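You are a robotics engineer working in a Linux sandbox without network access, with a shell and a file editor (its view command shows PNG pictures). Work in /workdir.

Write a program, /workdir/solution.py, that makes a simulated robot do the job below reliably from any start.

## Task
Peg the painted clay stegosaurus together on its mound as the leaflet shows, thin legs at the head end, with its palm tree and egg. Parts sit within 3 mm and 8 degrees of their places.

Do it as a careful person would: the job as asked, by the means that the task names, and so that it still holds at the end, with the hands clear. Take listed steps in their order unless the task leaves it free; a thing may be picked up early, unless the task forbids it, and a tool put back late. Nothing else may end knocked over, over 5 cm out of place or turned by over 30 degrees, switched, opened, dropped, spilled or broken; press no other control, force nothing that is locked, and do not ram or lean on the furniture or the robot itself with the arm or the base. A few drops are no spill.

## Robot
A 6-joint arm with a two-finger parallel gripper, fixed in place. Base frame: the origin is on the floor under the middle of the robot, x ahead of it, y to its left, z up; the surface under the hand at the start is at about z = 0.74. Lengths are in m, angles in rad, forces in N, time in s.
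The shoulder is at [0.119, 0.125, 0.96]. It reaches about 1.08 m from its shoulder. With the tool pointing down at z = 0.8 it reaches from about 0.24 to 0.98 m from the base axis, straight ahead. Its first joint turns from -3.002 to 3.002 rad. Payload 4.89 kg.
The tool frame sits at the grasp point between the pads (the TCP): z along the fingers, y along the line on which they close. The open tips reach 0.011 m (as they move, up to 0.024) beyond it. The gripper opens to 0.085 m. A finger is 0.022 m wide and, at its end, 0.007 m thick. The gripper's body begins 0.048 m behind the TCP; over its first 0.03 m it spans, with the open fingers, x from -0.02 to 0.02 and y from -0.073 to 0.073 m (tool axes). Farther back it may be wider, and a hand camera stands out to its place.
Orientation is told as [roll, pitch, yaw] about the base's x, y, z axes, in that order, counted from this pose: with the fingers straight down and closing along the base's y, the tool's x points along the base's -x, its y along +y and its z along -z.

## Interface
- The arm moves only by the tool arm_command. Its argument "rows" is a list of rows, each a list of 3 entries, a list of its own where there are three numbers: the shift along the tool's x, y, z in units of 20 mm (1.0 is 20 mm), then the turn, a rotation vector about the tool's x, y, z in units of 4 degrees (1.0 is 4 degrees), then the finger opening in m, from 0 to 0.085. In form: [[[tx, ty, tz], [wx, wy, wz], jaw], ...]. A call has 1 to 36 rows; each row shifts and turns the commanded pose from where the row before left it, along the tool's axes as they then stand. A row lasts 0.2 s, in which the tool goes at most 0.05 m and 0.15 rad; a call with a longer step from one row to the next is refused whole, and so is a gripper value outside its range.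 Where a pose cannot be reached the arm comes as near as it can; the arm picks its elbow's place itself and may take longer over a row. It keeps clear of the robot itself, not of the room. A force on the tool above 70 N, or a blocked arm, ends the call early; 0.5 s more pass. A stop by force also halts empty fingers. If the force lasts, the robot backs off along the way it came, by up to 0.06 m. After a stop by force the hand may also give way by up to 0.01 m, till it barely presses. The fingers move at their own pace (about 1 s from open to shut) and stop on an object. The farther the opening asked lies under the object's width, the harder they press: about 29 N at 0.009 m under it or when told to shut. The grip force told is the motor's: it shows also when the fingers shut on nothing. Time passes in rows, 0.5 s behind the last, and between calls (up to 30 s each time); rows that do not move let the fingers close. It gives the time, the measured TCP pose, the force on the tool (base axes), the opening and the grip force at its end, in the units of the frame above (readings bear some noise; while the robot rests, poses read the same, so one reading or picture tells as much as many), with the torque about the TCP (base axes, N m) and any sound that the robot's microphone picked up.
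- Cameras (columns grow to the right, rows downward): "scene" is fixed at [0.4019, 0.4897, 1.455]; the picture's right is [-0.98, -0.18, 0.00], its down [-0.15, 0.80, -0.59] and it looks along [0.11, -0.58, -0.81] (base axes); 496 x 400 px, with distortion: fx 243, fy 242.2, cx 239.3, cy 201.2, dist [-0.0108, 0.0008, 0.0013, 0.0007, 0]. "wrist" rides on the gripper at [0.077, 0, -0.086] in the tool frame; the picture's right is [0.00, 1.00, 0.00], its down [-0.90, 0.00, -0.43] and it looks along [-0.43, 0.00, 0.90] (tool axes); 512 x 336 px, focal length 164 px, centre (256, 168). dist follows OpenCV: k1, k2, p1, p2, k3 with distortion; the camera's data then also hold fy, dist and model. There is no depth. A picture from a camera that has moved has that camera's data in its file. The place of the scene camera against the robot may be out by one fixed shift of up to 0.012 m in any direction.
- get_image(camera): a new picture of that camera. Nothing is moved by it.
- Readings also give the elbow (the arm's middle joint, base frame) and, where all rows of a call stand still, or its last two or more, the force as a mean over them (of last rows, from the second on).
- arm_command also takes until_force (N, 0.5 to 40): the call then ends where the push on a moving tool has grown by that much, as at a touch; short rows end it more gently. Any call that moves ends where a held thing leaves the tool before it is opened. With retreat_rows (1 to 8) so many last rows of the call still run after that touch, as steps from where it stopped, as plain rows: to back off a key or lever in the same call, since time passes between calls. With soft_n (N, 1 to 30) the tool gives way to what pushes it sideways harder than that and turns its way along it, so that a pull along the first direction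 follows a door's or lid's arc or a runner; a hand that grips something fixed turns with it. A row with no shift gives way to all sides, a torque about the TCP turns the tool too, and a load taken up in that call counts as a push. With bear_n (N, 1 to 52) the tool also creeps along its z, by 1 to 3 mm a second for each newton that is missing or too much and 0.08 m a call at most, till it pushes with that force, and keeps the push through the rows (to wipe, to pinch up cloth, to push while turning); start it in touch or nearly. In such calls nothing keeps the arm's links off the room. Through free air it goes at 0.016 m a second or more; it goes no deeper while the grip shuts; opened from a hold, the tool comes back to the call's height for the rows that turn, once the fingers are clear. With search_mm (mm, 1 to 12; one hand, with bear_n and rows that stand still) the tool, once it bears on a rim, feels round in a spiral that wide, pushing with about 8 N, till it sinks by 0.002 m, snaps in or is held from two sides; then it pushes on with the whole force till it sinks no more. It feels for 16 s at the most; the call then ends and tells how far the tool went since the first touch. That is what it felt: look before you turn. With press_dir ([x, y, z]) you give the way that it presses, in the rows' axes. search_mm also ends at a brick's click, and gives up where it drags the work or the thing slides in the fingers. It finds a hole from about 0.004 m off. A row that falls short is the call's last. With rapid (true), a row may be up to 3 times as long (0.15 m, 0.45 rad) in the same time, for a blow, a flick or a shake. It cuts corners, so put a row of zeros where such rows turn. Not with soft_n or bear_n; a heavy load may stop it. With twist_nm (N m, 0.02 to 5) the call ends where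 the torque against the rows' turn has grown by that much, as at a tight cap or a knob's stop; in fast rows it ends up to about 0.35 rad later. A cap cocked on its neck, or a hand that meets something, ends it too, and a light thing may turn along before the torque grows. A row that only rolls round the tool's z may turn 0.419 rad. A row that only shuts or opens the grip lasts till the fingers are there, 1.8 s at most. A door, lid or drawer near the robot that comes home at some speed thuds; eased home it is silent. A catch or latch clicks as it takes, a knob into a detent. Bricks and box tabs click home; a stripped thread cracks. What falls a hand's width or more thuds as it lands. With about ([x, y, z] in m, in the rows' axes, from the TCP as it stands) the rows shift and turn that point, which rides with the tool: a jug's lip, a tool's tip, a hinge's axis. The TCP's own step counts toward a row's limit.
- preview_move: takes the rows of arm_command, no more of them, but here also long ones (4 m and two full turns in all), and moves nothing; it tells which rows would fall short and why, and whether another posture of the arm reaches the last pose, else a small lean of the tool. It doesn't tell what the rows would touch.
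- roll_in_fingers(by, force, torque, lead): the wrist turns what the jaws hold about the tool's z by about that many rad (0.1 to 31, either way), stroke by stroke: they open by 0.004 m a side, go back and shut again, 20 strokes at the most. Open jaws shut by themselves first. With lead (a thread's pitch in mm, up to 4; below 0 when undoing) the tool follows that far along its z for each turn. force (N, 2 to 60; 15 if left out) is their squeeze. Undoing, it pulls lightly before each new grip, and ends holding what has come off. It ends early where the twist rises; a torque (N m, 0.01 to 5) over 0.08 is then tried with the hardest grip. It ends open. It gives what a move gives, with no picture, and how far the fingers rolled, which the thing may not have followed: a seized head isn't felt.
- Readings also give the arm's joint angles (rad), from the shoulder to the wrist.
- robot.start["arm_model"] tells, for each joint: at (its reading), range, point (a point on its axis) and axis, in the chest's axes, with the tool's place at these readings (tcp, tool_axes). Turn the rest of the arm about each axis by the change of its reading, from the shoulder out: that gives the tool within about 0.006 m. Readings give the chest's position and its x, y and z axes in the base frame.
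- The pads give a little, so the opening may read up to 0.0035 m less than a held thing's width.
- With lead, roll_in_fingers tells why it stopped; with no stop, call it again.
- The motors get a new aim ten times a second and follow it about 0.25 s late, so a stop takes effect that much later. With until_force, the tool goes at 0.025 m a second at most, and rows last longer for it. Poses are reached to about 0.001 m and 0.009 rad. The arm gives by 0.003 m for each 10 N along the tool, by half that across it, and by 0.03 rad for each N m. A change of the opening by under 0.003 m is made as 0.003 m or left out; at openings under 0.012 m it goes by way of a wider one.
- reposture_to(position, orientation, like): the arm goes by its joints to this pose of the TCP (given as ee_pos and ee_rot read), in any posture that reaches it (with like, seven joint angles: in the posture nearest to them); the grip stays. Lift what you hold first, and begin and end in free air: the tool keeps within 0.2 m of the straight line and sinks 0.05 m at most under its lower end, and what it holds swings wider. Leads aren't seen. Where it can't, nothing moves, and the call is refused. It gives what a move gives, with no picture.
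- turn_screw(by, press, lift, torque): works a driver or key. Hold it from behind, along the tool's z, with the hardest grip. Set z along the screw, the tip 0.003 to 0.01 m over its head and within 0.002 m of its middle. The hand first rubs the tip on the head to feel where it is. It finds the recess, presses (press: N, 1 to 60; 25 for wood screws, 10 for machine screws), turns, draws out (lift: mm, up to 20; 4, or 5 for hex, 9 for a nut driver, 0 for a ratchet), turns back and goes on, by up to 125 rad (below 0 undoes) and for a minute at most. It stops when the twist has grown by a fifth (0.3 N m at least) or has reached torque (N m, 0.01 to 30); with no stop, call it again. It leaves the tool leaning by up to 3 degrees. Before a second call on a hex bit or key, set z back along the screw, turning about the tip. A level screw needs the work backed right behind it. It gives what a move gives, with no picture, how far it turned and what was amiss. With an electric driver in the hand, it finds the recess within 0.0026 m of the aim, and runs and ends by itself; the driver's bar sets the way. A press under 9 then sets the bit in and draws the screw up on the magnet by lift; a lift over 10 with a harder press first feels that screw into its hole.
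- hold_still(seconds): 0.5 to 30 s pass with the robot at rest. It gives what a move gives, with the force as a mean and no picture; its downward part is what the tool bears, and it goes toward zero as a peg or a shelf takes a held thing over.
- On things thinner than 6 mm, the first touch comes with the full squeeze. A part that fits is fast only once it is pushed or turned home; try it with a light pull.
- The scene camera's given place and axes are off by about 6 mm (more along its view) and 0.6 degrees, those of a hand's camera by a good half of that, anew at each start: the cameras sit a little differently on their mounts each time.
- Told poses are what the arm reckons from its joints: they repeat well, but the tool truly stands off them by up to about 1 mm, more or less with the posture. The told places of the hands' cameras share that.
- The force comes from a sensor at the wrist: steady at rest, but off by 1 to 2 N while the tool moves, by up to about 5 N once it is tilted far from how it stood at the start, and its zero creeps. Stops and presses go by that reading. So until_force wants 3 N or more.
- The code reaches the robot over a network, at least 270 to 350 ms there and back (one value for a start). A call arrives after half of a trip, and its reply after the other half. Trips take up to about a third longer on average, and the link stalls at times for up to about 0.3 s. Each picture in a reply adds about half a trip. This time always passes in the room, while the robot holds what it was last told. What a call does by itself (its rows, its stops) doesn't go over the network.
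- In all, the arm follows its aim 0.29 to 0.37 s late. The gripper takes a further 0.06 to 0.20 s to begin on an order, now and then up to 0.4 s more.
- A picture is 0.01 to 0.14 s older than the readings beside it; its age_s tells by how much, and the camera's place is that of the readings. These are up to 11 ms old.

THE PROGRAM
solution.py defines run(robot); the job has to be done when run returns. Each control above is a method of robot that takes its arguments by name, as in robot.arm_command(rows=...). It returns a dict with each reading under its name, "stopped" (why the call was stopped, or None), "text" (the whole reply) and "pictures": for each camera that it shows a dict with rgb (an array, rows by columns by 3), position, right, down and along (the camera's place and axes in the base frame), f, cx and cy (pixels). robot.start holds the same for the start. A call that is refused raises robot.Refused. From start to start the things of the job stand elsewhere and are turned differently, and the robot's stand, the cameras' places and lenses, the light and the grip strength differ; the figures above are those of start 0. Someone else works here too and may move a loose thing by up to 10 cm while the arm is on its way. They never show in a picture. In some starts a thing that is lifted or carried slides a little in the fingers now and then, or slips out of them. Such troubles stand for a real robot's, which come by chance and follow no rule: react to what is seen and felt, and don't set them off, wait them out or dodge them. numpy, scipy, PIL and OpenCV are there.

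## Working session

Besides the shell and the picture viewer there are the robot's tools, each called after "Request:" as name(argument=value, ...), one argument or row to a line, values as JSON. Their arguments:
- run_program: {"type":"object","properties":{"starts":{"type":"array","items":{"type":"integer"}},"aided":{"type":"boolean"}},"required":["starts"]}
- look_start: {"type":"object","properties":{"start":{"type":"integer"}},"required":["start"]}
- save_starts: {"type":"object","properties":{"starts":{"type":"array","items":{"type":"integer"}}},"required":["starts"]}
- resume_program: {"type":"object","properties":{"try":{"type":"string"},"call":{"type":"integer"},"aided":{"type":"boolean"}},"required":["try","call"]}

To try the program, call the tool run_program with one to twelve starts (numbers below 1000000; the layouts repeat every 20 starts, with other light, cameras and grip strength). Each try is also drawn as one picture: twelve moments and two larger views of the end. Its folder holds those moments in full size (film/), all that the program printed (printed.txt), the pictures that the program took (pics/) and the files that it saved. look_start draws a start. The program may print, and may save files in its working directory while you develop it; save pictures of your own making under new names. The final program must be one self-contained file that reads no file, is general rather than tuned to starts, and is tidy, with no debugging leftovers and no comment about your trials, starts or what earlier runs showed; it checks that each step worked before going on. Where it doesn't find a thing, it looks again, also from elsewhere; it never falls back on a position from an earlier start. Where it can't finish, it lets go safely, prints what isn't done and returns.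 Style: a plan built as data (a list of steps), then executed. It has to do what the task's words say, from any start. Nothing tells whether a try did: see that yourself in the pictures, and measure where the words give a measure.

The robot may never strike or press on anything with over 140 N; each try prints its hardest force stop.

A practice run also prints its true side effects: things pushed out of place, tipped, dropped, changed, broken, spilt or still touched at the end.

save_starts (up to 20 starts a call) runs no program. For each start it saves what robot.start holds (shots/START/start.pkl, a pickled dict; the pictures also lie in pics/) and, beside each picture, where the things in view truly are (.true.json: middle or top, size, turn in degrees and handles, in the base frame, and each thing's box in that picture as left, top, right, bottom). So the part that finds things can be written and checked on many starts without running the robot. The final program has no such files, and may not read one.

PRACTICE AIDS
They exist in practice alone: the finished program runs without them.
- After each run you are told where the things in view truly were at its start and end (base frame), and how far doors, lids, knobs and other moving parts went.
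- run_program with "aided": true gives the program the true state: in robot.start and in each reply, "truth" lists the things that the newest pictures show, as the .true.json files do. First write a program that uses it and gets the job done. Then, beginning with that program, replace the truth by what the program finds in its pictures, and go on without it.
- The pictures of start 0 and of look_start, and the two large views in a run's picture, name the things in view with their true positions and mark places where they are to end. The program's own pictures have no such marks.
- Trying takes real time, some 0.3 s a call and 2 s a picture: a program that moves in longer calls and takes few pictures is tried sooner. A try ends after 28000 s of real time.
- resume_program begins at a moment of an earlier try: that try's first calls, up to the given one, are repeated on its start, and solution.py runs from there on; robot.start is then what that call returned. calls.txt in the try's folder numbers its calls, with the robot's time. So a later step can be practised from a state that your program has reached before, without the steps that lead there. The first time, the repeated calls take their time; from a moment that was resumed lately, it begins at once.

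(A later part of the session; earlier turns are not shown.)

Request:
save_starts(
  starts=[260,261,262,263,264,265,266,267,268,269,270,271,272,273,274,275,276,277,278,279],
)

```text
shots/260: start.pkl, pics/000_scene.true.json, pics/000_wrist.true.json
shots/261: start.pkl, pics/000_scene.true.json, pics/000_wrist.true.json
shots/262: start.pkl, pics/000_scene.true.json, pics/000_wrist.true.json
shots/263: start.pkl, pics/000_scene.true.json, pics/000_wrist.true.json
shots/264: start.pkl, pics/000_scene.true.json, pics/000_wrist.true.json
shots/265: start.pkl, pics/000_scene.true.json, pics/000_wrist.true.json
shots/266: start.pkl, pics/000_scene.true.json, pics/000_wrist.true.json
shots/267: start.pkl, pics/000_scene.true.json, pics/000_wrist.true.json
shots/268: start.pkl, pics/000_scene.true.json, pics/000_wrist.true.json
shots/269: start.pkl, pics/000_scene.true.json, pics/000_wrist.true.json
shots/270: start.pkl, pics/000_scene.true.json, pics/000_wrist.true.json
shots/271: start.pkl, pics/000_scene.true.json, pics/000_wrist.true.json
shots/272: start.pkl, pics/000_scene.true.json, pics/000_wrist.true.json
shots/273: start.pkl, pics/000_scene.true.json, pics/000_wrist.true.json
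shots/274: start.pkl, pics/000_scene.true.json, pics/000_wrist.true.json
shots/275: start.pkl, pics/000_scene.true.json, pics/000_wrist.true.json
shots/276: start.pkl, pics/000_scene.true.json, pics/000_wrist.true.json
shots/277: start.pkl, pics/000_scene.true.json, pics/000_wrist.true.json
shots/278: start.pkl, pics/000_scene.true.json, pics/000_wrist.true.json
shots/279: start.pkl, pics/000_scene.true.json, pics/000_wrist.true.json
```

Request:
save_starts(
  starts=[280,281,282,283,284,285,286,287,288,289,290,291,292,293,294,295,296,297,298,299],
)

```text
shots/280: start.pkl, pics/000_scene.true.json, pics/000_wrist.true.json
shots/281: start.pkl, pics/000_scene.true.json, pics/000_wrist.true.json
shots/282: start.pkl, pics/000_scene.true.json, pics/000_wrist.true.json
shots/283: start.pkl, pics/000_scene.true.json, pics/000_wrist.true.json
shots/284: start.pkl, pics/000_scene.true.json, pics/000_wrist.true.json
shots/285: start.pkl, pics/000_scene.true.json, pics/000_wrist.true.json
shots/286: start.pkl, pics/000_scene.true.json, pics/000_wrist.true.json
shots/287: start.pkl, pics/000_scene.true.json, pics/000_wrist.true.json
shots/288: start.pkl, pics/000_scene.true.json, pics/000_wrist.true.json
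shots/289: start.pkl, pics/000_scene.true.json, pics/000_wrist.true.json
shots/290: start.pkl, pics/000_scene.true.json, pics/000_wrist.true.json
shots/291: start.pkl, pics/000_scene.true.json, pics/000_wrist.true.json
shots/292: start.pkl, pics/000_scene.true.json, pics/000_wrist.true.json
shots/293: start.pkl, pics/000_scene.true.json, pics/000_wrist.true.json
shots/294: start.pkl, pics/000_scene.true.json, pics/000_wrist.true.json
shots/295: start.pkl, pics/000_scene.true.json, pics/000_wrist.true.json
shots/296: start.pkl, pics/000_scene.true.json, pics/000_wrist.true.json
shots/297: start.pkl, pics/000_scene.true.json, pics/000_wrist.true.json
shots/298: start.pkl, pics/000_scene.true.json, pics/000_wrist.true.json
shots/299: start.pkl, pics/000_scene.true.json, pics/000_wrist.true.json
```

Request:
save_starts(
  starts=[300,301,302,303,304,305,306,307,308,309,310,311,312,313,314,315,316,317,318,319],
)

```text
shots/300: start.pkl, pics/000_scene.true.json, pics/000_wrist.true.json
shots/301: start.pkl, pics/000_scene.true.json, pics/000_wrist.true.json
shots/302: start.pkl, pics/000_scene.true.json, pics/000_wrist.true.json
shots/303: start.pkl, pics/000_scene.true.json, pics/000_wrist.true.json
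shots/304: start.pkl, pics/000_scene.true.json, pics/000_wrist.true.json
shots/305: start.pkl, pics/000_scene.true.json, pics/000_wrist.true.json
shots/306: start.pkl, pics/000_scene.true.json, pics/000_wrist.true.json
shots/307: start.pkl, pics/000_scene.true.json, pics/000_wrist.true.json
shots/308: start.pkl, pics/000_scene.true.json, pics/000_wrist.true.json
shots/309: start.pkl, pics/000_scene.true.json, pics/000_wrist.true.json
shots/310: start.pkl, pics/000_scene.true.json, pics/000_wrist.true.json
shots/311: start.pkl, pics/000_scene.true.json, pics/000_wrist.true.json
shots/312: start.pkl, pics/000_scene.true.json, pics/000_wrist.true.json
shots/313: start.pkl, pics/000_scene.true.json, pics/000_wrist.true.json
shots/314: start.pkl, pics/000_scene.true.json, pics/000_wrist.true.json
shots/315: start.pkl, pics/000_scene.true.json, pics/000_wrist.true.json
shots/316: start.pkl, pics/000_scene.true.json, pics/000_wrist.true.json
shots/317: start.pkl, pics/000_scene.true.json, pics/000_wrist.true.json
shots/318: start.pkl, pics/000_scene.true.json, pics/000_wrist.true.json
shots/319: start.pkl, pics/000_scene.true.json, pics/000_wrist.true.json
```

Request:
save_starts(
  starts=[320,321,322,323,324,325,326,327,328,329,330,331,332,333,334,335,336,337,338,339],
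)

```text
shots/320: start.pkl, pics/000_scene.true.json, pics/000_wrist.true.json
shots/321: start.pkl, pics/000_scene.true.json, pics/000_wrist.true.json
shots/322: start.pkl, pics/000_scene.true.json, pics/000_wrist.true.json
shots/323: start.pkl, pics/000_scene.true.json, pics/000_wrist.true.json
shots/324: start.pkl, pics/000_scene.true.json, pics/000_wrist.true.json
shots/325: start.pkl, pics/000_scene.true.json, pics/000_wrist.true.json
shots/326: start.pkl, pics/000_scene.true.json, pics/000_wrist.true.json
shots/327: start.pkl, pics/000_scene.true.json, pics/000_wrist.true.json
shots/328: start.pkl, pics/000_scene.true.json, pics/000_wrist.true.json
shots/329: start.pkl, pics/000_scene.true.json, pics/000_wrist.true.json
shots/330: start.pkl, pics/000_scene.true.json, pics/000_wrist.true.json
shots/331: start.pkl, pics/000_scene.true.json, pics/000_wrist.true.json
shots/332: start.pkl, pics/000_scene.true.json, pics/000_wrist.true.json
shots/333: start.pkl, pics/000_scene.true.json, pics/000_wrist.true.json
shots/334: start.pkl, pics/000_scene.true.json, pics/000_wrist.true.json
shots/335: start.pkl, pics/000_scene.true.json, pics/000_wrist.true.json
shots/336: start.pkl, pics/000_scene.true.json, pics/000_wrist.true.json
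shots/337: start.pkl, pics/000_scene.true.json, pics/000_wrist.true.json
shots/338: start.pkl, pics/000_scene.true.json, pics/000_wrist.true.json
shots/339: start.pkl, pics/000_scene.true.json, pics/000_wrist.true.json
```

Request:
save_starts(
  starts=[340,341,342,343,344,345,346,347,348,349,350,351,352,353,354,355,356,357,358,359],
)

```text
shots/340: start.pkl, pics/000_scene.true.json, pics/000_wrist.true.json
shots/341: start.pkl, pics/000_scene.true.json, pics/000_wrist.true.json
shots/342: start.pkl, pics/000_scene.true.json, pics/000_wrist.true.json
shots/343: start.pkl, pics/000_scene.true.json, pics/000_wrist.true.json
shots/344: start.pkl, pics/000_scene.true.json, pics/000_wrist.true.json
shots/345: start.pkl, pics/000_scene.true.json, pics/000_wrist.true.json
shots/346: start.pkl, pics/000_scene.true.json, pics/000_wrist.true.json
shots/347: start.pkl, pics/000_scene.true.json, pics/000_wrist.true.json
shots/348: start.pkl, pics/000_scene.true.json, pics/000_wrist.true.json
shots/349: start.pkl, pics/000_scene.true.json, pics/000_wrist.true.json
shots/350: start.pkl, pics/000_scene.true.json, pics/000_wrist.true.json
shots/351: start.pkl, pics/000_scene.true.json, pics/000_wrist.true.json
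shots/352: start.pkl, pics/000_scene.true.json, pics/000_wrist.true.json
shots/353: start.pkl, pics/000_scene.true.json, pics/000_wrist.true.json
shots/354: start.pkl, pics/000_scene.true.json, pics/000_wrist.true.json
shots/355: start.pkl, pics/000_scene.true.json, pics/000_wrist.true.json
shots/356: start.pkl, pics/000_scene.true.json, pics/000_wrist.true.json
shots/357: start.pkl, pics/000_scene.true.json, pics/000_wrist.true.json
shots/358: start.pkl, pics/000_scene.true.json, pics/000_wrist.true.json
shots/359: start.pkl, pics/000_scene.true.json, pics/000_wrist.true.json
```

```bash
cd /workdir && ls && ls src dev runs | head -120 && wc -l src/*.py
```

```text
__pycache__
dev
pics
runs
shots
solution.py
src
start0
v
dev:
att.py
att2.py
ba0.py
base0.py
build.sh
cam0.pkl
e1.py
e2.py
e3.py
e4.py
e5.py
ed.py
fallen.pkl
fin.py
final_025.py
hist.py
hooks.py
ik.py
jam.py
leaf.png
lg.sh
lib.sh
m0.npy
mont.py
moved.py
off.py
ov.py
plates.pkl
probe_drop.py
probe_roll.py
probe_roll2.py
rec.sh
rect.py
rolled.pkl
rp.py
sab.py
sabbuild.sh
shp.py
shp1.py
src_012
src_015
src_021
src_023
src_025
st.py
st2.py
t1.py
t10.py
t11.py
t12.py
t13.py
t14.py
t15.py
t16.py
t17.py
t18.py
t19.py
t2.py
t20.py
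t21.py
t22.py
t23.py
t24.py
t25.py
t26.py
t27.py
t28.py
t29.py
t3.py
t30.py
t31.py
t4.py
t5.py
t6.py
t7.py
t8.py
t9.py
tr.py
unused.py
vis.py
x.png

runs:
002_start5
003_start0
004_start0
005_start0
006_start0
007_start0
008_start0
009_start0
010_start1
010_start22
011_start2
011_start3
011_start4
011_start5
011_start6
011_start7
011_start8
011_start9
012_start10
012_start11
012_start12
012_start13
012_start14
012_start15
012_start16
012_start17
012_start18
012_start19
012_start21
012_start41
013_start23
013_start24
013_start25
013_start26
013_start27
013_start28
    86 src/a_geom.py
   218 src/b_kit.py
    68 src/c_hand.py
   532 src/d_vision.py
   128 src/e_arm.py
    43 src/f_plan.py
   241 src/g_scene.py
   230 src/h_ways.py
    83 src/i_peg.py
   435 src/j_job.py
  2064 total
```

```bash
cd /workdir && cat src/d_vision.py
```

```text
# ---------------------------------------------------------------------------------------------
# Pictures
# ---------------------------------------------------------------------------------------------

# How much a pixel looks like each paint, from log(R/G), log(G/B) and its brightest channel.
PAINTS = {
    "green": lambda a, b, v: ramp(a, -0.03, -0.12) * ramp(b, 0.02, 0.11),
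    "blue": lambda a, b, v: ramp(a, -0.03, -0.09) * ramp(b, 0.08, 0.02) * ramp(v, 50, 80),
    "red": lambda a, b, v: ramp(a, 0.33, 0.5) * ramp(a - 1.6 * b, 0, 0.15),
    "orange": lambda a, b, v: (ramp(a + b, 0.72, 0.97) * ramp(a - 0.36 * b, 0, 0.08)
                               * ramp(1.6 * b - a, 0, 0.15) * ramp(v, 60, 100)),
    "yellow": lambda a, b, v: (ramp(b, 0.42, 0.6) * ramp(0.36 * b - a, 0, 0.08)
                               * ramp(a, -0.12, -0.05) * ramp(v, 45, 80)),
    "pale": lambda a, b, v: ramp(a + b, 0.42, 0.32) * ramp(a + b, 0.06, 0.14) * ramp(a, -0.05, 0) * ramp(v, 55, 85),
    "glare": lambda a, b, v: ramp(a + b, 0.2, 0.14) * ramp(a, -0.14, -0.09) * ramp(v, 238, 250),
    "cream": lambda a, b, v: np.maximum(PAINTS["pale"](a, b, v), PAINTS["glare"](a, b, v)),
    "bark": lambda a, b, v: (ramp(a, 0.22, 0.28) * ramp(a, 0.65, 0.5) * ramp(a - b, -0.08, -0.02)
                             * ramp(v - 700 * np.clip(a - b, -0.02, 0.04), 165, 130)),
    "dark": lambda a, b, v: ramp(a, 0.16, 0.22) * ramp(a, 0.65, 0.5) * ramp(a - b, -0.24, -0.17) * ramp(v, 100, 78),
    "dim bark": lambda a, b, v: np.maximum(PAINTS["bark"](a, b, v), PAINTS["dark"](a, b, v)),
    "white": lambda a, b, v: ramp(a, -0.12, -0.06) * ramp(a + b, 0.28, 0.2) * ramp(v, 90, 130),
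    "wood": lambda a, b, v: ramp(a, 0.03, 0.08) * ramp(b, 0.12, 0.18) * ramp(b, 0.6, 0.5) * ramp(v, 90, 120),
    "warm": lambda a, b, v: np.maximum(ramp(a, 0.02, 0.12) * ramp(a + b, 0.25, 0.45), PAINTS["murky"](a, b, v)),
    "murky": lambda a, b, v: ramp(a, -0.1, -0.03) * ramp(a + b, -0.02, 0.08) * ramp(v, 90, 60) * ramp(v, 14, 22),
    "dim cream": lambda a, b, v: np.maximum(PAINTS["pale"](a, b, 2 * v), PAINTS["glare"](a, b, v)),
    "dim blue": lambda a, b, v: PAINTS["blue"](a, b, 2 * v),
}
# What the paints look like in the shade between the fingers; the trunk's sides are always in the shade.
SHADED = {"red": "warm", "orange": "warm", "yellow": "warm", "cream": "dim cream", "blue": "dim blue",
          "bark": "dim bark"}
WOOD_TINT = np.array([0.205, 0.275])
EDGE_OFFSETS = np.arange(-9, 9.01, 0.5)
EDGE_METRIC = np.array([[0.2, 0.2, 0.2], [1, -1, 0], [0, 0.7, -0.7]], np.float32).T


def sample(image, uv):
    """The image at these pixel places (an array of rows by columns by 2)."""
    uv = np.clip(uv, -1e4, 1e4).astype(np.float32)
    return cv2.remap(image, uv[..., 0], uv[..., 1], cv2.INTER_LINEAR)


def told_camera_pose(picture):
    axes = np.array([picture["right"], picture["down"], picture["along"]], float).T
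    return pose(picture["position"], Rotation.from_matrix(axes).as_matrix())


class Camera:
    """The wrist camera: its told place on the tool, and the error of that which calibration finds."""

    def __init__(self, mount):
        self.mount = mount
        self.error = np.eye(4)
        self.tint = np.zeros(2)

    def place_on_tool(self):
        return self.mount @ self.error


class View:
    """One wrist picture, with the pose of the tool and the opening of the fingers."""

    def __init__(self, picture, camera, opening):
        self.camera, self.opening = camera, opening
        self.held = []
        self.rgb = np.asarray(picture["rgb"], np.float32)
        self.size = np.array(self.rgb.shape[1::-1])
        self.focal = np.array([picture["f"], picture.get("fy", picture["f"])])
        self.centre = np.array([picture["cx"], picture["cy"]]) - 0.5
        self.told = told_camera_pose(picture)
        self.tool = self.told @ inverse(camera.mount)
        soft = cv2.GaussianBlur(self.rgb, (0, 0), 0.6) + 6
        self.chroma = np.log(soft[..., :2] / soft[..., 1:])
        self.bright = soft.max(2)
        self.masks = {}
        self.pads = self.cover([apply(self.tool, box_corners([box])) for box in finger_boxes(opening)[1:3]])

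    @property
    def eye(self):
        return self.told @ self.camera.error

    def paint(self, name):
        if name not in self.masks:
            a, b = np.moveaxis(self.chroma - self.camera.tint, 2, 0)
            self.masks[name] = PAINTS[name](a, b, self.bright).astype(np.float32)
        return self.masks[name]

    def project(self, points, eye=None):
        q = apply(inverse(self.eye if eye is None else eye), points)
        return q[..., :2] / np.maximum(q[..., 2:], MM) * self.focal + self.centre

    def on_plane(self, uv, z):
        """Where the rays of these pixels meet the level plane at height z."""
        eye = self.eye
        rays = np.c_[(uv - self.centre) / self.focal, np.ones(len(uv))] @ eye[:3, :3].T
        return eye[:3, 3] + rays * ((z - eye[2, 3]) / np.minimum(rays[:, 2], -1e-3))[:, None]

    def sees(self, points, margin=8):
        """Which points lie in the picture and not behind the hand."""
        uv = self.project(points)
        inside = ((uv > margin) & (uv < self.size - 1 - margin)).all(1)
        start = self.camera.place_on_tool()[:3, 3]
        rays = apply(inverse(self.tool), points) - start
        rays[abs(rays) < 1e-9] = 1e-9
        for low, high in finger_boxes(self.opening):
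            a, b = (low - start) / rays, (high - start) / rays
            enter, leave = np.minimum(a, b).max(1), np.maximum(a, b).min(1)
            inside &= ~((enter < leave) & (enter < 0.985) & (leave > 0))
        return inside

    def cover(self, solids, grow=0):
        """The mask of the pixels that these convex solids take up."""
        mask = np.zeros(self.rgb.shape[:2], np.uint8)
        for points in solids:
            if apply(inverse(self.eye), points)[:, 2].min() > 5 * MM:
                hull = cv2.convexHull(np.round(self.project(points) * 8).astype(np.int32))
                cv2.fillConvexPoly(mask, hull, 1, shift=3)
        return cv2.dilate(mask, np.ones((2 * grow + 1, 2 * grow + 1), np.uint8))

    def hand_mask(self):
        boxes = finger_boxes(self.opening)
        return self.cover([apply(self.tool, box_corners([box])) for box in boxes], grow=3)

    def edges(self, uv, normals, paint, reach):
        """Search along each normal for the paint's edge: its offset, a weight, and if all is paint."""
        lines = uv[:, None] + EDGE_OFFSETS[None, :, None] * normals[:, None]
        colours = sample(self.rgb, lines)
        offsets = EDGE_OFFSETS[4:-4]
        blind = np.zeros(len(uv), bool)
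        if paint == "hole":
            light = colours.sum(2) + 15
            gate = ramp(1 - light[:, 1:-7] / light[:, 7:-1], 0.15, 0.4)
        elif paint == "peg":
            wooden = ramp(sample(self.chroma[..., 0], lines), 0.04, 0.12)
            gate = 0.7 * wooden[:, 1:-7]
        else:
            member = sample(self.paint(paint), lines)
            gate = np.clip(member[:, :-8] - member[:, 8:], 0, 1)
            middle = len(EDGE_OFFSETS) // 2
            blind = member[:, middle - 4:middle + 8].min(1) > 0.5
        slope = np.linalg.norm((colours[:, 6:-2] - colours[:, 2:-6]) @ EDGE_METRIC, axis=2)
        peak = np.zeros(slope.shape, bool)
        peak[:, 1:-1] = (slope[:, 1:-1] >= slope[:, :-2]) & (slope[:, 1:-1] > slope[:, 2:])
        score = gate * slope * peak * np.exp(-0.5 * (offsets / reach) ** 2) * (abs(offsets) <= 2 * reach)
        best, row = np.clip(score.argmax(1), 1, len(offsets) - 2), np.arange(len(uv))
        before, top, after = slope[row, best - 1], slope[row, best], slope[row, best + 1]
        fine = np.clip(0.5 * (before - after) / np.minimum(before - 2 * top + after, -1e-6), -0.5, 0.5)
        weights = gate[row, best] * ramp(top, 5, 20) * (score[row, best] > 0)
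        return offsets[best] + 0.5 * fine, weights, blind

    def dark_spots(self):
        """The middles of the small dark spots that lie on wood or clay."""
        light = self.rgb.max(2)
        around = cv2.medianBlur(light.astype(np.uint8), 15).astype(np.float32)
        wooden = cv2.blur(self.paint("wood"), (15, 15))
        dark = np.clip(1 - light / np.maximum(around, 30), 0, 1)
        count, labels, stats, _ = cv2.connectedComponentsWithStats((dark > 0.27).astype(np.uint8))
        spots = []
        for label in range(1, count):
            left, top, width, height, area = stats[label]
            if not 3 <= area <= 160 or max(width, height) > 2.2 * min(width, height) + 1 or min(left, top) < 2:
                continue
            window = np.s_[top - 1:top + height + 1, left - 1:left + width + 1]
            near = cv2.dilate((labels[window] == label).astype(np.uint8), np.ones((3, 3), np.uint8))
            weights = ramp(dark[window], 0.1, 0.6) * near
            if wooden[window].mean() > 0.45:
                v, u = np.indices(weights.shape)
                spots.append(np.array([(weights * u).sum(), (weights * v).sum()]) / weights.sum() + (left - 1, top - 1))
        return np.array(spots).reshape(-1, 2)


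# ---------------------------------------------------------------------------------------------
# Measuring a part: its outline is fitted to the edges in the pictures
# ---------------------------------------------------------------------------------------------

Fit = namedtuple("Fit", "pose support seen misfit")

# How far from the outline an edge is looked for, in pixels, round by round.
REACHES, WIDE_REACHES = (3, 2, 1.2, 1.2), (4, 3, 2, 1.2, 1.2)


def hull_sides(corners):
    """The sides of a convex polygon: their lengths and outward normals."""
    sides = np.roll(corners, -1, 0) - corners
    lengths = np.maximum(np.linalg.norm(sides, axis=1), 1e-9)
    return lengths, np.c_[sides[:, 1], -sides[:, 0]] / lengths[:, None]


def outline(view, kind, T, floor, others):
    """Per piece: the paint, the points of its visible outline, their pixels and their normals."""
    eye = view.eye
    hulls = []
    for piece in kind.pieces:
        points = apply(T, piece.points)
        if piece.paint in (None, "cuff") or (points - eye[:3, 3]).dot(eye[:3, 2]).min() < 0.015:
            continue
        if piece.paint == "hole" and (T[:3, :3] @ piece.normal) @ unit(eye[:3, 3] - points.mean(0)) < 0.45:
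            continue
        uv = view.project(points)
        order = cv2.convexHull(uv.astype(np.float32), returnPoints=False)[:, 0]
        hulls.append((piece.paint, points[order], uv[order]) + hull_sides(uv[order]))
    for index, (paint, points, _, lengths, normals) in enumerate(hulls):
        if lengths.sum() > 3000:
            continue
        ends = np.cumsum(lengths)
        along = np.arange(0.3, ends[-1], 1.5)
        side = np.searchsorted(ends, along)
        share = (1 - (ends[side] - along) / lengths[side])[:, None]
        spots = points[side] * (1 - share) + np.roll(points, -1, 0)[side] * share
        uv, normal = view.project(spots), normals[side]
        keep = view.sees(spots) & (spots[:, 2] > floor) & (sample(view.pads, (uv + normal)[None])[0] == 0)
        for other, (other_paint, other_points, other_corners, _, other_normals) in enumerate(hulls):
            if other == index or "hole" in (paint, other_paint):
                continue
            outside = ((uv + 1.5 * normal) @ other_normals.T - (other_corners * other_normals).sum(1)).max(1) > 0
            if paint == "peg":
                nearer = np.linalg.norm(spots - eye[:3, 3], axis=1) < np.linalg.norm(
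                    other_points - eye[:3, 3], axis=1).min() + 2 * MM
                outside |= nearer
            keep &= outside
        for thing in others:
            keep[keep] = ~thing.hides(eye[:3, 3], spots[keep])
        if keep.any():
            yield paint, spots[keep], uv[keep], normal[keep]


def fit(kind, guess, views, spread, frame=None, floor=-np.inf, others=(), reaches=REACHES, in_hand=False,
        first=(0, 0, 0)):
    """The pose that best explains the pictures.

    spread: how far it may be from the guess, in mm along and degrees about the axes of the frame.
    floor, others: what lies under this height or behind these things is hidden.
    in_hand: poses are told in the tool's frame, so that pictures from different places agree.
    first: the shift from the guess at which the search begins.
    """
    frame = pose(apply(guess, kind.middle)) if frame is None else frame
    prior = 1 / (np.array(spread, float) * np.repeat([MM, DEG], 3)) ** 2
    change = np.r_[first, 0.0, 0.0, 0.0]

    def moved():
        return frame @ pose(change[:3]) @ turn(change[3:]) @ inverse(frame) @ guess

    for reach in reaches:
        T, found = moved(), []
        for view in views:
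            base = view.tool if in_hand else np.eye(4)
            for paint, spots, uv, normal in outline(view, kind, base @ T, floor, list(others) + view.held):
                look = SHADED.get(paint, paint) if in_hand or paint == "bark" else paint
                offsets, weights, blind = view.edges(uv, normal, look, reach)
                found.append((view, base, apply(inverse(base @ T), spots), uv + offsets[:, None] * normal,
                              normal, weights, blind, np.full(len(uv), paint != "peg")))
        if not found:
            return Fit(guess, 0.0, 0, np.inf)
        weights, blind, painted = (np.concatenate([item[k] for item in found]) for k in (5, 6, 7))
        trust = weights / 0.3 ** 2 / max(1.0, weights.sum() / (14 * len(views)))
        for _ in range(3):
            T, misses, slopes = moved(), [], []
            for view, base, spots, target, normal, *_ in found:
                eye, axes = view.eye, base @ frame
                world = apply(base @ T, spots)
                q = apply(inverse(eye), world)
                pull = normal * view.focal / q[:, 2:]
                pull = np.c_[pull, -(pull * q[:, :2]).sum(1) / q[:, 2]] @ eye[:3, :3].T @ axes[:3, :3]
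                misses.append(((view.project(world) - target) * normal).sum(1))
                slopes.append(np.c_[pull, np.cross(apply(inverse(axes), world) - change[:3], pull)])
            miss, slope = np.concatenate(misses), np.vstack(slopes)
            robust = trust / (1 + (miss / (0.4 * reach)) ** 2)
            change -= np.linalg.solve(slope.T @ (slope * robust[:, None]) + np.diag(prior),
                                      slope.T @ (robust * miss) + prior * change)
    agrees = (weights > 0.15) & (abs(miss) < 1.0) & painted
    counted = max((painted & (agrees | ~blind)).sum(), 0.5 * painted.sum(), 1)
    misfit = np.where(weights > 0.15, np.minimum(abs(miss), 1.5), 1.5) ** 2
    return Fit(moved(), agrees.sum() / counted, int(painted.sum()), misfit.mean())


def fit_held(held, view):
    """A held part's pose on the tool: much as it was gripped, unless the picture shows that it has slid.

    A part that was not standing may have turned as the fingers shut.
    """
    kind = held.kind

    def fitted(spread, **options):
        return fit(kind, held.home, [view], spread, frame=pose(apply(held.home, kind.grip_point)), in_hand=True,
                   **options)

    def covered(result):
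        solids = [apply(view.tool @ result.pose, piece.points) for piece in kind.pieces if piece.paint == kind.paint]
        return (2 * view.paint(SHADED.get(kind.paint, kind.paint))[view.cover(solids) > view.pads] - 1).sum()

    if not held.standing:
        result = fitted((1.2, 1.2, 1.2, 4, 4, 3 if kind.symmetry else 0.01))
        return result.pose if result.support > 0.4 else held.home
    down = view.tool[:3, :3].T @ -Z
    firm = fitted((0.25, 0.4, 0.15, 0.6 + kind.wobble, 0.4 + kind.wobble, 1.5), reaches=REACHES[1:])
    spread = (0.6, 0.4, 3, 0.6 + kind.wobble, 0.5 if kind is EGG else 3, 1.5)
    slid = [fitted(spread, first=down * slide * MM) for slide in (0, 4, 8, 12)]
    slid = [result for result in slid if result.support > 0.5 and covered(result) > 0.93 * covered(firm) - 5]
    if slid:
        best = min(slid, key=lambda result: result.misfit + 8 * np.linalg.norm((result.pose - firm.pose)[:3, 3]))
        if best.misfit < firm.misfit - 0.2:
            return best.pose
    return firm.pose if firm.support > 0.4 else held.home


# ---------------------------------------------------------------------------------------------
# Finding things: pictures are laid on a level plane and matched with footprints
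# ---------------------------------------------------------------------------------------------

class Area:
    """A level rectangle, as a grid of cells."""

    def __init__(self, frame, half_size, cell=1.5 * MM):
        self.frame, self.half_size, self.cell = frame, np.asarray(half_size), cell
        xs, ys = (np.arange(-half, half, cell) for half in half_size)
        x, y = np.meshgrid(xs, ys)
        self.points = apply(frame, np.dstack([x, y, np.zeros_like(x)]))

    def lay(self, view, image, z):
        """An image of this view, as it falls on the area at height z."""
        points = self.points.copy()
        points[..., 2] = z
        return sample(image, view.project(points))

    def holds(self, points, margin):
        return (abs(apply(inverse(self.frame), points)[..., :2]) < self.half_size + margin).all(-1)


def find_board(view):
    """The largest wooden patch at table height, as an Area; None if there is none."""
    z = TABLE_GUESS + BOARD_THICKNESS
    area = Area(pose((*view.tool[:2, 3], z)), (0.45, 0.65), 4 * MM)
    wood = (area.lay(view, view.paint("wood"), z) > 0.5).astype(np.uint8)
    wood = cv2.morphologyEx(wood, cv2.MORPH_OPEN, np.ones((3, 3), np.uint8))
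    wood = cv2.morphologyEx(wood, cv2.MORPH_CLOSE, np.ones((3, 3), np.uint8))
    count, labels, stats, _ = cv2.connectedComponentsWithStats(wood)
    if count < 2 or stats[1:, 4].max() * area.cell ** 2 < 0.05:
        return None
    patch = area.points[labels == 1 + stats[1:, 4].argmax()][:, :2]
    middle, size, angle = cv2.minAreaRect(patch.astype(np.float32))
    yaw = angle * DEG + (np.pi / 2 if size[0] > size[1] else 0)
    yaw = (yaw + np.pi / 2) % np.pi - np.pi / 2
    return Area(flat_pose(*middle, z, yaw), np.sort(size) / 2)


def wood_tint(view, board):
    """The camera's colour cast, from the board's wood."""
    z = board.frame[2, 3]
    wood = (board.lay(view, view.paint("wood"), z) > 0.9) & (board.lay(view, view.rgb.max(2), z) < 240)
    if wood.sum() < 500:
        return np.zeros(2)
    return np.clip(np.median(board.lay(view, view.chroma, z)[wood], axis=0) - WOOD_TINT, -0.08, 0.08)


def find_mound(view, z):
    """The mound's pose, from the pattern of its five peg holes near height z; None if unseen."""
    spots = view.on_plane(view.dark_spots(), z)
    seen, holes = spots[:, 0] + 1j * spots[:, 1], MOUND_HOLES[:, 0] + 1j * MOUND_HOLES[:, 1]
    best = (3 * MM, None, None)
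    for first, last in permutations(seen, 2):
        factor = (last - first) / (holes[4] - holes[0])
        if abs(abs(factor) - 1) < 0.15:
            misses = abs((first + (holes - holes[0]) * factor)[:, None] - seen).min(1)
            if misses.max() < best[0]:
                best = (misses.max(), first - holes[0] * factor, factor)
    _, middle, factor = best
    if middle is None:
        return None
    eye = view.eye[:3, 3]
    return flat_pose(*(eye + ([middle.real, middle.imag, z] - eye) / abs(factor)), np.angle(factor))


def calibrate(camera, views, mound):
    """Set the camera's error from pictures of the mound's holes; give the mound's pose and the misfit."""
    spots = [view.dark_spots() for view in views]
    state = np.r_[np.zeros(6), mound[:3, 3], heading(mound)]

    def expected(state, view):
        eye = view.told @ pose(state[:3]) @ turn(state[3:6])
        return view.project(apply(flat_pose(*state[6:]), MOUND_HOLES), eye)

    def misses(state, pairs):
        pixels = [(expected(state, view)[holes] - uv).ravel() / 0.2 for view, holes, uv in pairs]
        return np.concatenate(pixels + [state[:3] / (3 * MM), state[3:6] / (0.4 * DEG)])

    for slack in (16, 3):
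        pairs = []
        for view, seen in zip(views, spots):
            wanted = expected(state, view)
            shifts = (seen[None] - wanted[:, None]).reshape(-1, 2)
            shifts = shifts[np.linalg.norm(shifts, axis=1) < slack]
            if len(shifts):
                gaps = np.linalg.norm(wanted[None, :, None] + shifts[:, None, None] - seen, axis=3)
                gaps = gaps[np.minimum(gaps.min(2), 3).sum(1).argmin()]
                holes = np.flatnonzero(gaps.min(1) < 2.5)
                if len(holes) >= 3:
                    pairs.append((view, holes, seen[gaps.argmin(1)[holes]]))
        if len(pairs) < 4:
            return None, np.inf
        result = least_squares(misses, state, args=(pairs,), loss="soft_l1", x_scale=MM)
        state = result.x
    camera.error = pose(state[:3]) @ turn(state[3:6])
    return flat_pose(*state[6:]), 0.2 * np.median(abs(result.fun[:-6]))


def footprint(kind, T, floor, cell):
    """A pattern that answers 1 to the painted footprint of a part at this pose, its middle at the centre."""
    middle = apply(T, kind.middle)
    shapes = [apply(T, piece.points) for piece in kind.pieces if piece.paint == kind.paint]
    shapes = [(points[points[:, 2] > floor] - middle)[:, :2] / cell for points in shapes]
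    half = int(max(abs(points).max() for points in shapes if len(points))) + 7
    inside = np.zeros((2 * half + 1, 2 * half + 1), np.uint8)
    for points in shapes:
        if len(points):
            cv2.fillConvexPoly(inside, cv2.convexHull(np.round((points + half) * 8).astype(np.int32)), 1, shift=3)
    distance = cv2.distanceTransform(1 - inside, cv2.DIST_L2, 3)
    ring = (distance > 1.5) & (distance < 6)
    return (inside / inside.sum() - ring / ring.sum()).astype(np.float32)


def propose(kind, rest, floor, area, views, masks, count):
    """Likely poses of a part that lies like rest, but anywhere in the area and turned any way.

    masks: per view, the pixels that other things leave free.
    """
    heights = np.concatenate([apply(rest, piece.points)[:, 2] for piece in kind.pieces if piece.paint == kind.paint])
    low, high = max(heights.min(), floor), heights.max()
    levels = [(low + high) / 2] if high - low < 0.07 else np.linspace(low + 0.015, high - 0.015, 4)
    votes, voters = 0.0, 0.0
    for (view, mask), z in product(zip(views, masks), levels):
        free = mask.astype(np.float32)
        votes = votes + area.lay(view, view.paint(kind.paint) * free, z)
        voters = voters + area.lay(view, free, z)
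    plan = (votes / np.maximum(voters, 0.7 * len(levels)) * (voters > 0.5)) ** 2
    upright = rest[2, 2] > 0.99
    if upright and kind.symmetry == 0:
        yaws = [0.0]
    else:
        yaws = np.arange(0, 2 * np.pi / (kind.symmetry if upright else 1) - 1e-6, 11.25 * DEG)
    turned = [turn(Z * yaw) @ rest for yaw in yaws]
    scores = np.array([cv2.filter2D(plan, -1, footprint(kind, T, floor, area.cell), borderType=cv2.BORDER_CONSTANT)
                       for T in turned])
    best, poses = scores.max(0), []
    for _ in range(count):
        row, column = np.unravel_index(best.argmax(), best.shape)
        if best[row, column] < 0.12:
            break
        T = turn(Z * heading(area.frame)) @ turned[scores[:, row, column].argmax()]
        T[:2, 3] += area.points[row, column, :2] - apply(T, kind.middle)[:2]
        poses.append(T)
        cv2.circle(best, (int(column), int(row)), int(0.015 / area.cell), 0.0, -1)
    return poses


# ---------------------------------------------------------------------------------------------
# Making out a part that has fallen and may lie any way up
# ---------------------------------------------------------------------------------------------

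def blobs(view, mask, kind, z):
    """The patches of a part's paint, as they fall on the plane at height z: places, pixels, and how well their
    size suits the part, from 0 to 1."""
    painted = cv2.morphologyEx((view.paint(kind.paint) * mask > 0.5).astype(np.uint8), cv2.MORPH_OPEN, np.ones((2, 2)))
    _, _, stats, pixels = cv2.connectedComponentsWithStats(painted)
    places = view.on_plane(pixels[1:], z)
    depths = apply(inverse(view.eye), places)[:, 2]
    ratios = stats[1:, 4] * (depths / view.focal[0]) ** 2 / kind.painted_area
    return places, pixels[1:], ramp(ratios, 0.15, 0.5) * ramp(ratios, 4, 2)


def locate(kind, views, masks, near):
    """Where the rays to the part's paint meet, near this point; None if too few pictures show it."""
    normal, right, count = np.zeros((3, 3)), np.zeros(3), 0
    for view, mask in zip(views, masks):
        places, _, suits = blobs(view, mask, kind, near[2])
        scores = suits * ramp(np.linalg.norm(places - near, axis=1), 0.06, 0)
        if scores.max(initial=0) > 0:
            ray = unit(places[scores.argmax()] - view.eye[:3, 3])
            across = np.eye(3) - np.outer(ray, ray)
            normal, right, count = normal + across, right + across @ view.eye[:3, 3], count + 1
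    return np.linalg.solve(normal, right) if count > 1 else None


def tumbles(kind):
    """Rotations that cover the ways in which a part may lie, in groups of equal tilt."""
    spins = np.arange(0, 360 / kind.symmetry, 45 if kind.symmetry < 8 else 22.5) if kind.symmetry else [0]
    for tilt in range(0, 181, 30):
        angles = list(product(np.arange(0, 360, 22.5), [tilt], spins if tilt % 180 else [0]))
        yield [pose(axes=R) for R in Rotation.from_euler("ZYZ", angles, degrees=True).as_matrix()]


def likeness(kind, T, views, masks):
    """How well a part at this pose covers the paint around it, from 0 to 1; a leg's cuff tells its foot."""
    shared, either, cuff = 0.0, 1e-9, 0.0
    for view, mask in zip(views, masks):
        middle = apply(T, kind.paint_middle)
        half = 1.3 * kind.paint_radius * view.focal[0] / np.linalg.norm(middle - view.eye[:3, 3]) + 3
        (left, top), (right, bottom) = np.clip(view.project(middle) + [[-half], [half]], 0, view.size).astype(int)
        window = np.s_[top:bottom, left:right]
        covers = [view.cover([apply(T, piece.points) for piece in kind.pieces if piece.paint == paint])[window]
                  * mask[window] for paint in (kind.paint, "cuff")]
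        paint = view.paint(kind.paint)[window] * mask[window]
        shared, either = shared + (paint * covers[0]).sum(), either + np.maximum(paint, covers[0]).sum()
        cuff += ((view.paint("dim cream")[window] - 0.5) * (covers[1] > covers[0])).sum()
    return (shared + cuff) / either


def eyes_missed(T, views):
    """The share of a head's eyes that face the camera at this pose and yet do not show."""
    eyes, normals = apply(T, HEAD_EYES), ((HEAD_EYES - HEAD.grip_point) * (0, 1, 1)) @ T[:3, :3].T
    misses = []
    for view, (eye, normal) in product(views, zip(eyes, normals)):
        if unit(normal) @ unit(view.eye[:3, 3] - eye) > 0.3:
            white = cv2.dilate(view.paint("white"), np.ones((5, 5)))
            misses.append(1 - sample(white, view.project(eye)[None, None])[0, 0])
    return np.mean(misses) if misses else 0.3


def settled(kind, T, levels):
    """A lying part's pose, set down on the nearest of these levels, and made level where it nearly is."""
    poses = [T]
    if not kind.rolls and kind is not CROWN and abs(T[2, 2]) < 0.7:
        period = np.pi / 2 if kind.symmetry else np.pi
        spin = (np.arctan2(T[2, 1], T[2, 0]) + period / 2) % period - period / 2
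        if kind.symmetry == 0 or abs(spin) < (25 if abs(T[2, 1]) > 0.7 else 12) * DEG:
            T = T @ turn(Z * spin)
        flat = turn(swing(T[:3, 2], unit(T[:3, 2] * (1, 1, 0))), apply(T, kind.middle)) @ T
        poses = [flat, T] if abs(T[2, 2]) < 0.27 and (kind.symmetry == 0 or abs(T[2, 1]) > 0.9) else [T]
    for T in poses:
        drop = min(levels - lowest(T, kind.points), key=abs)
        if abs(drop) < (5.5 if kind.symmetry or T is poses[-1] else 3) * MM:
            return shifted(T, Z * drop)
    return T
```

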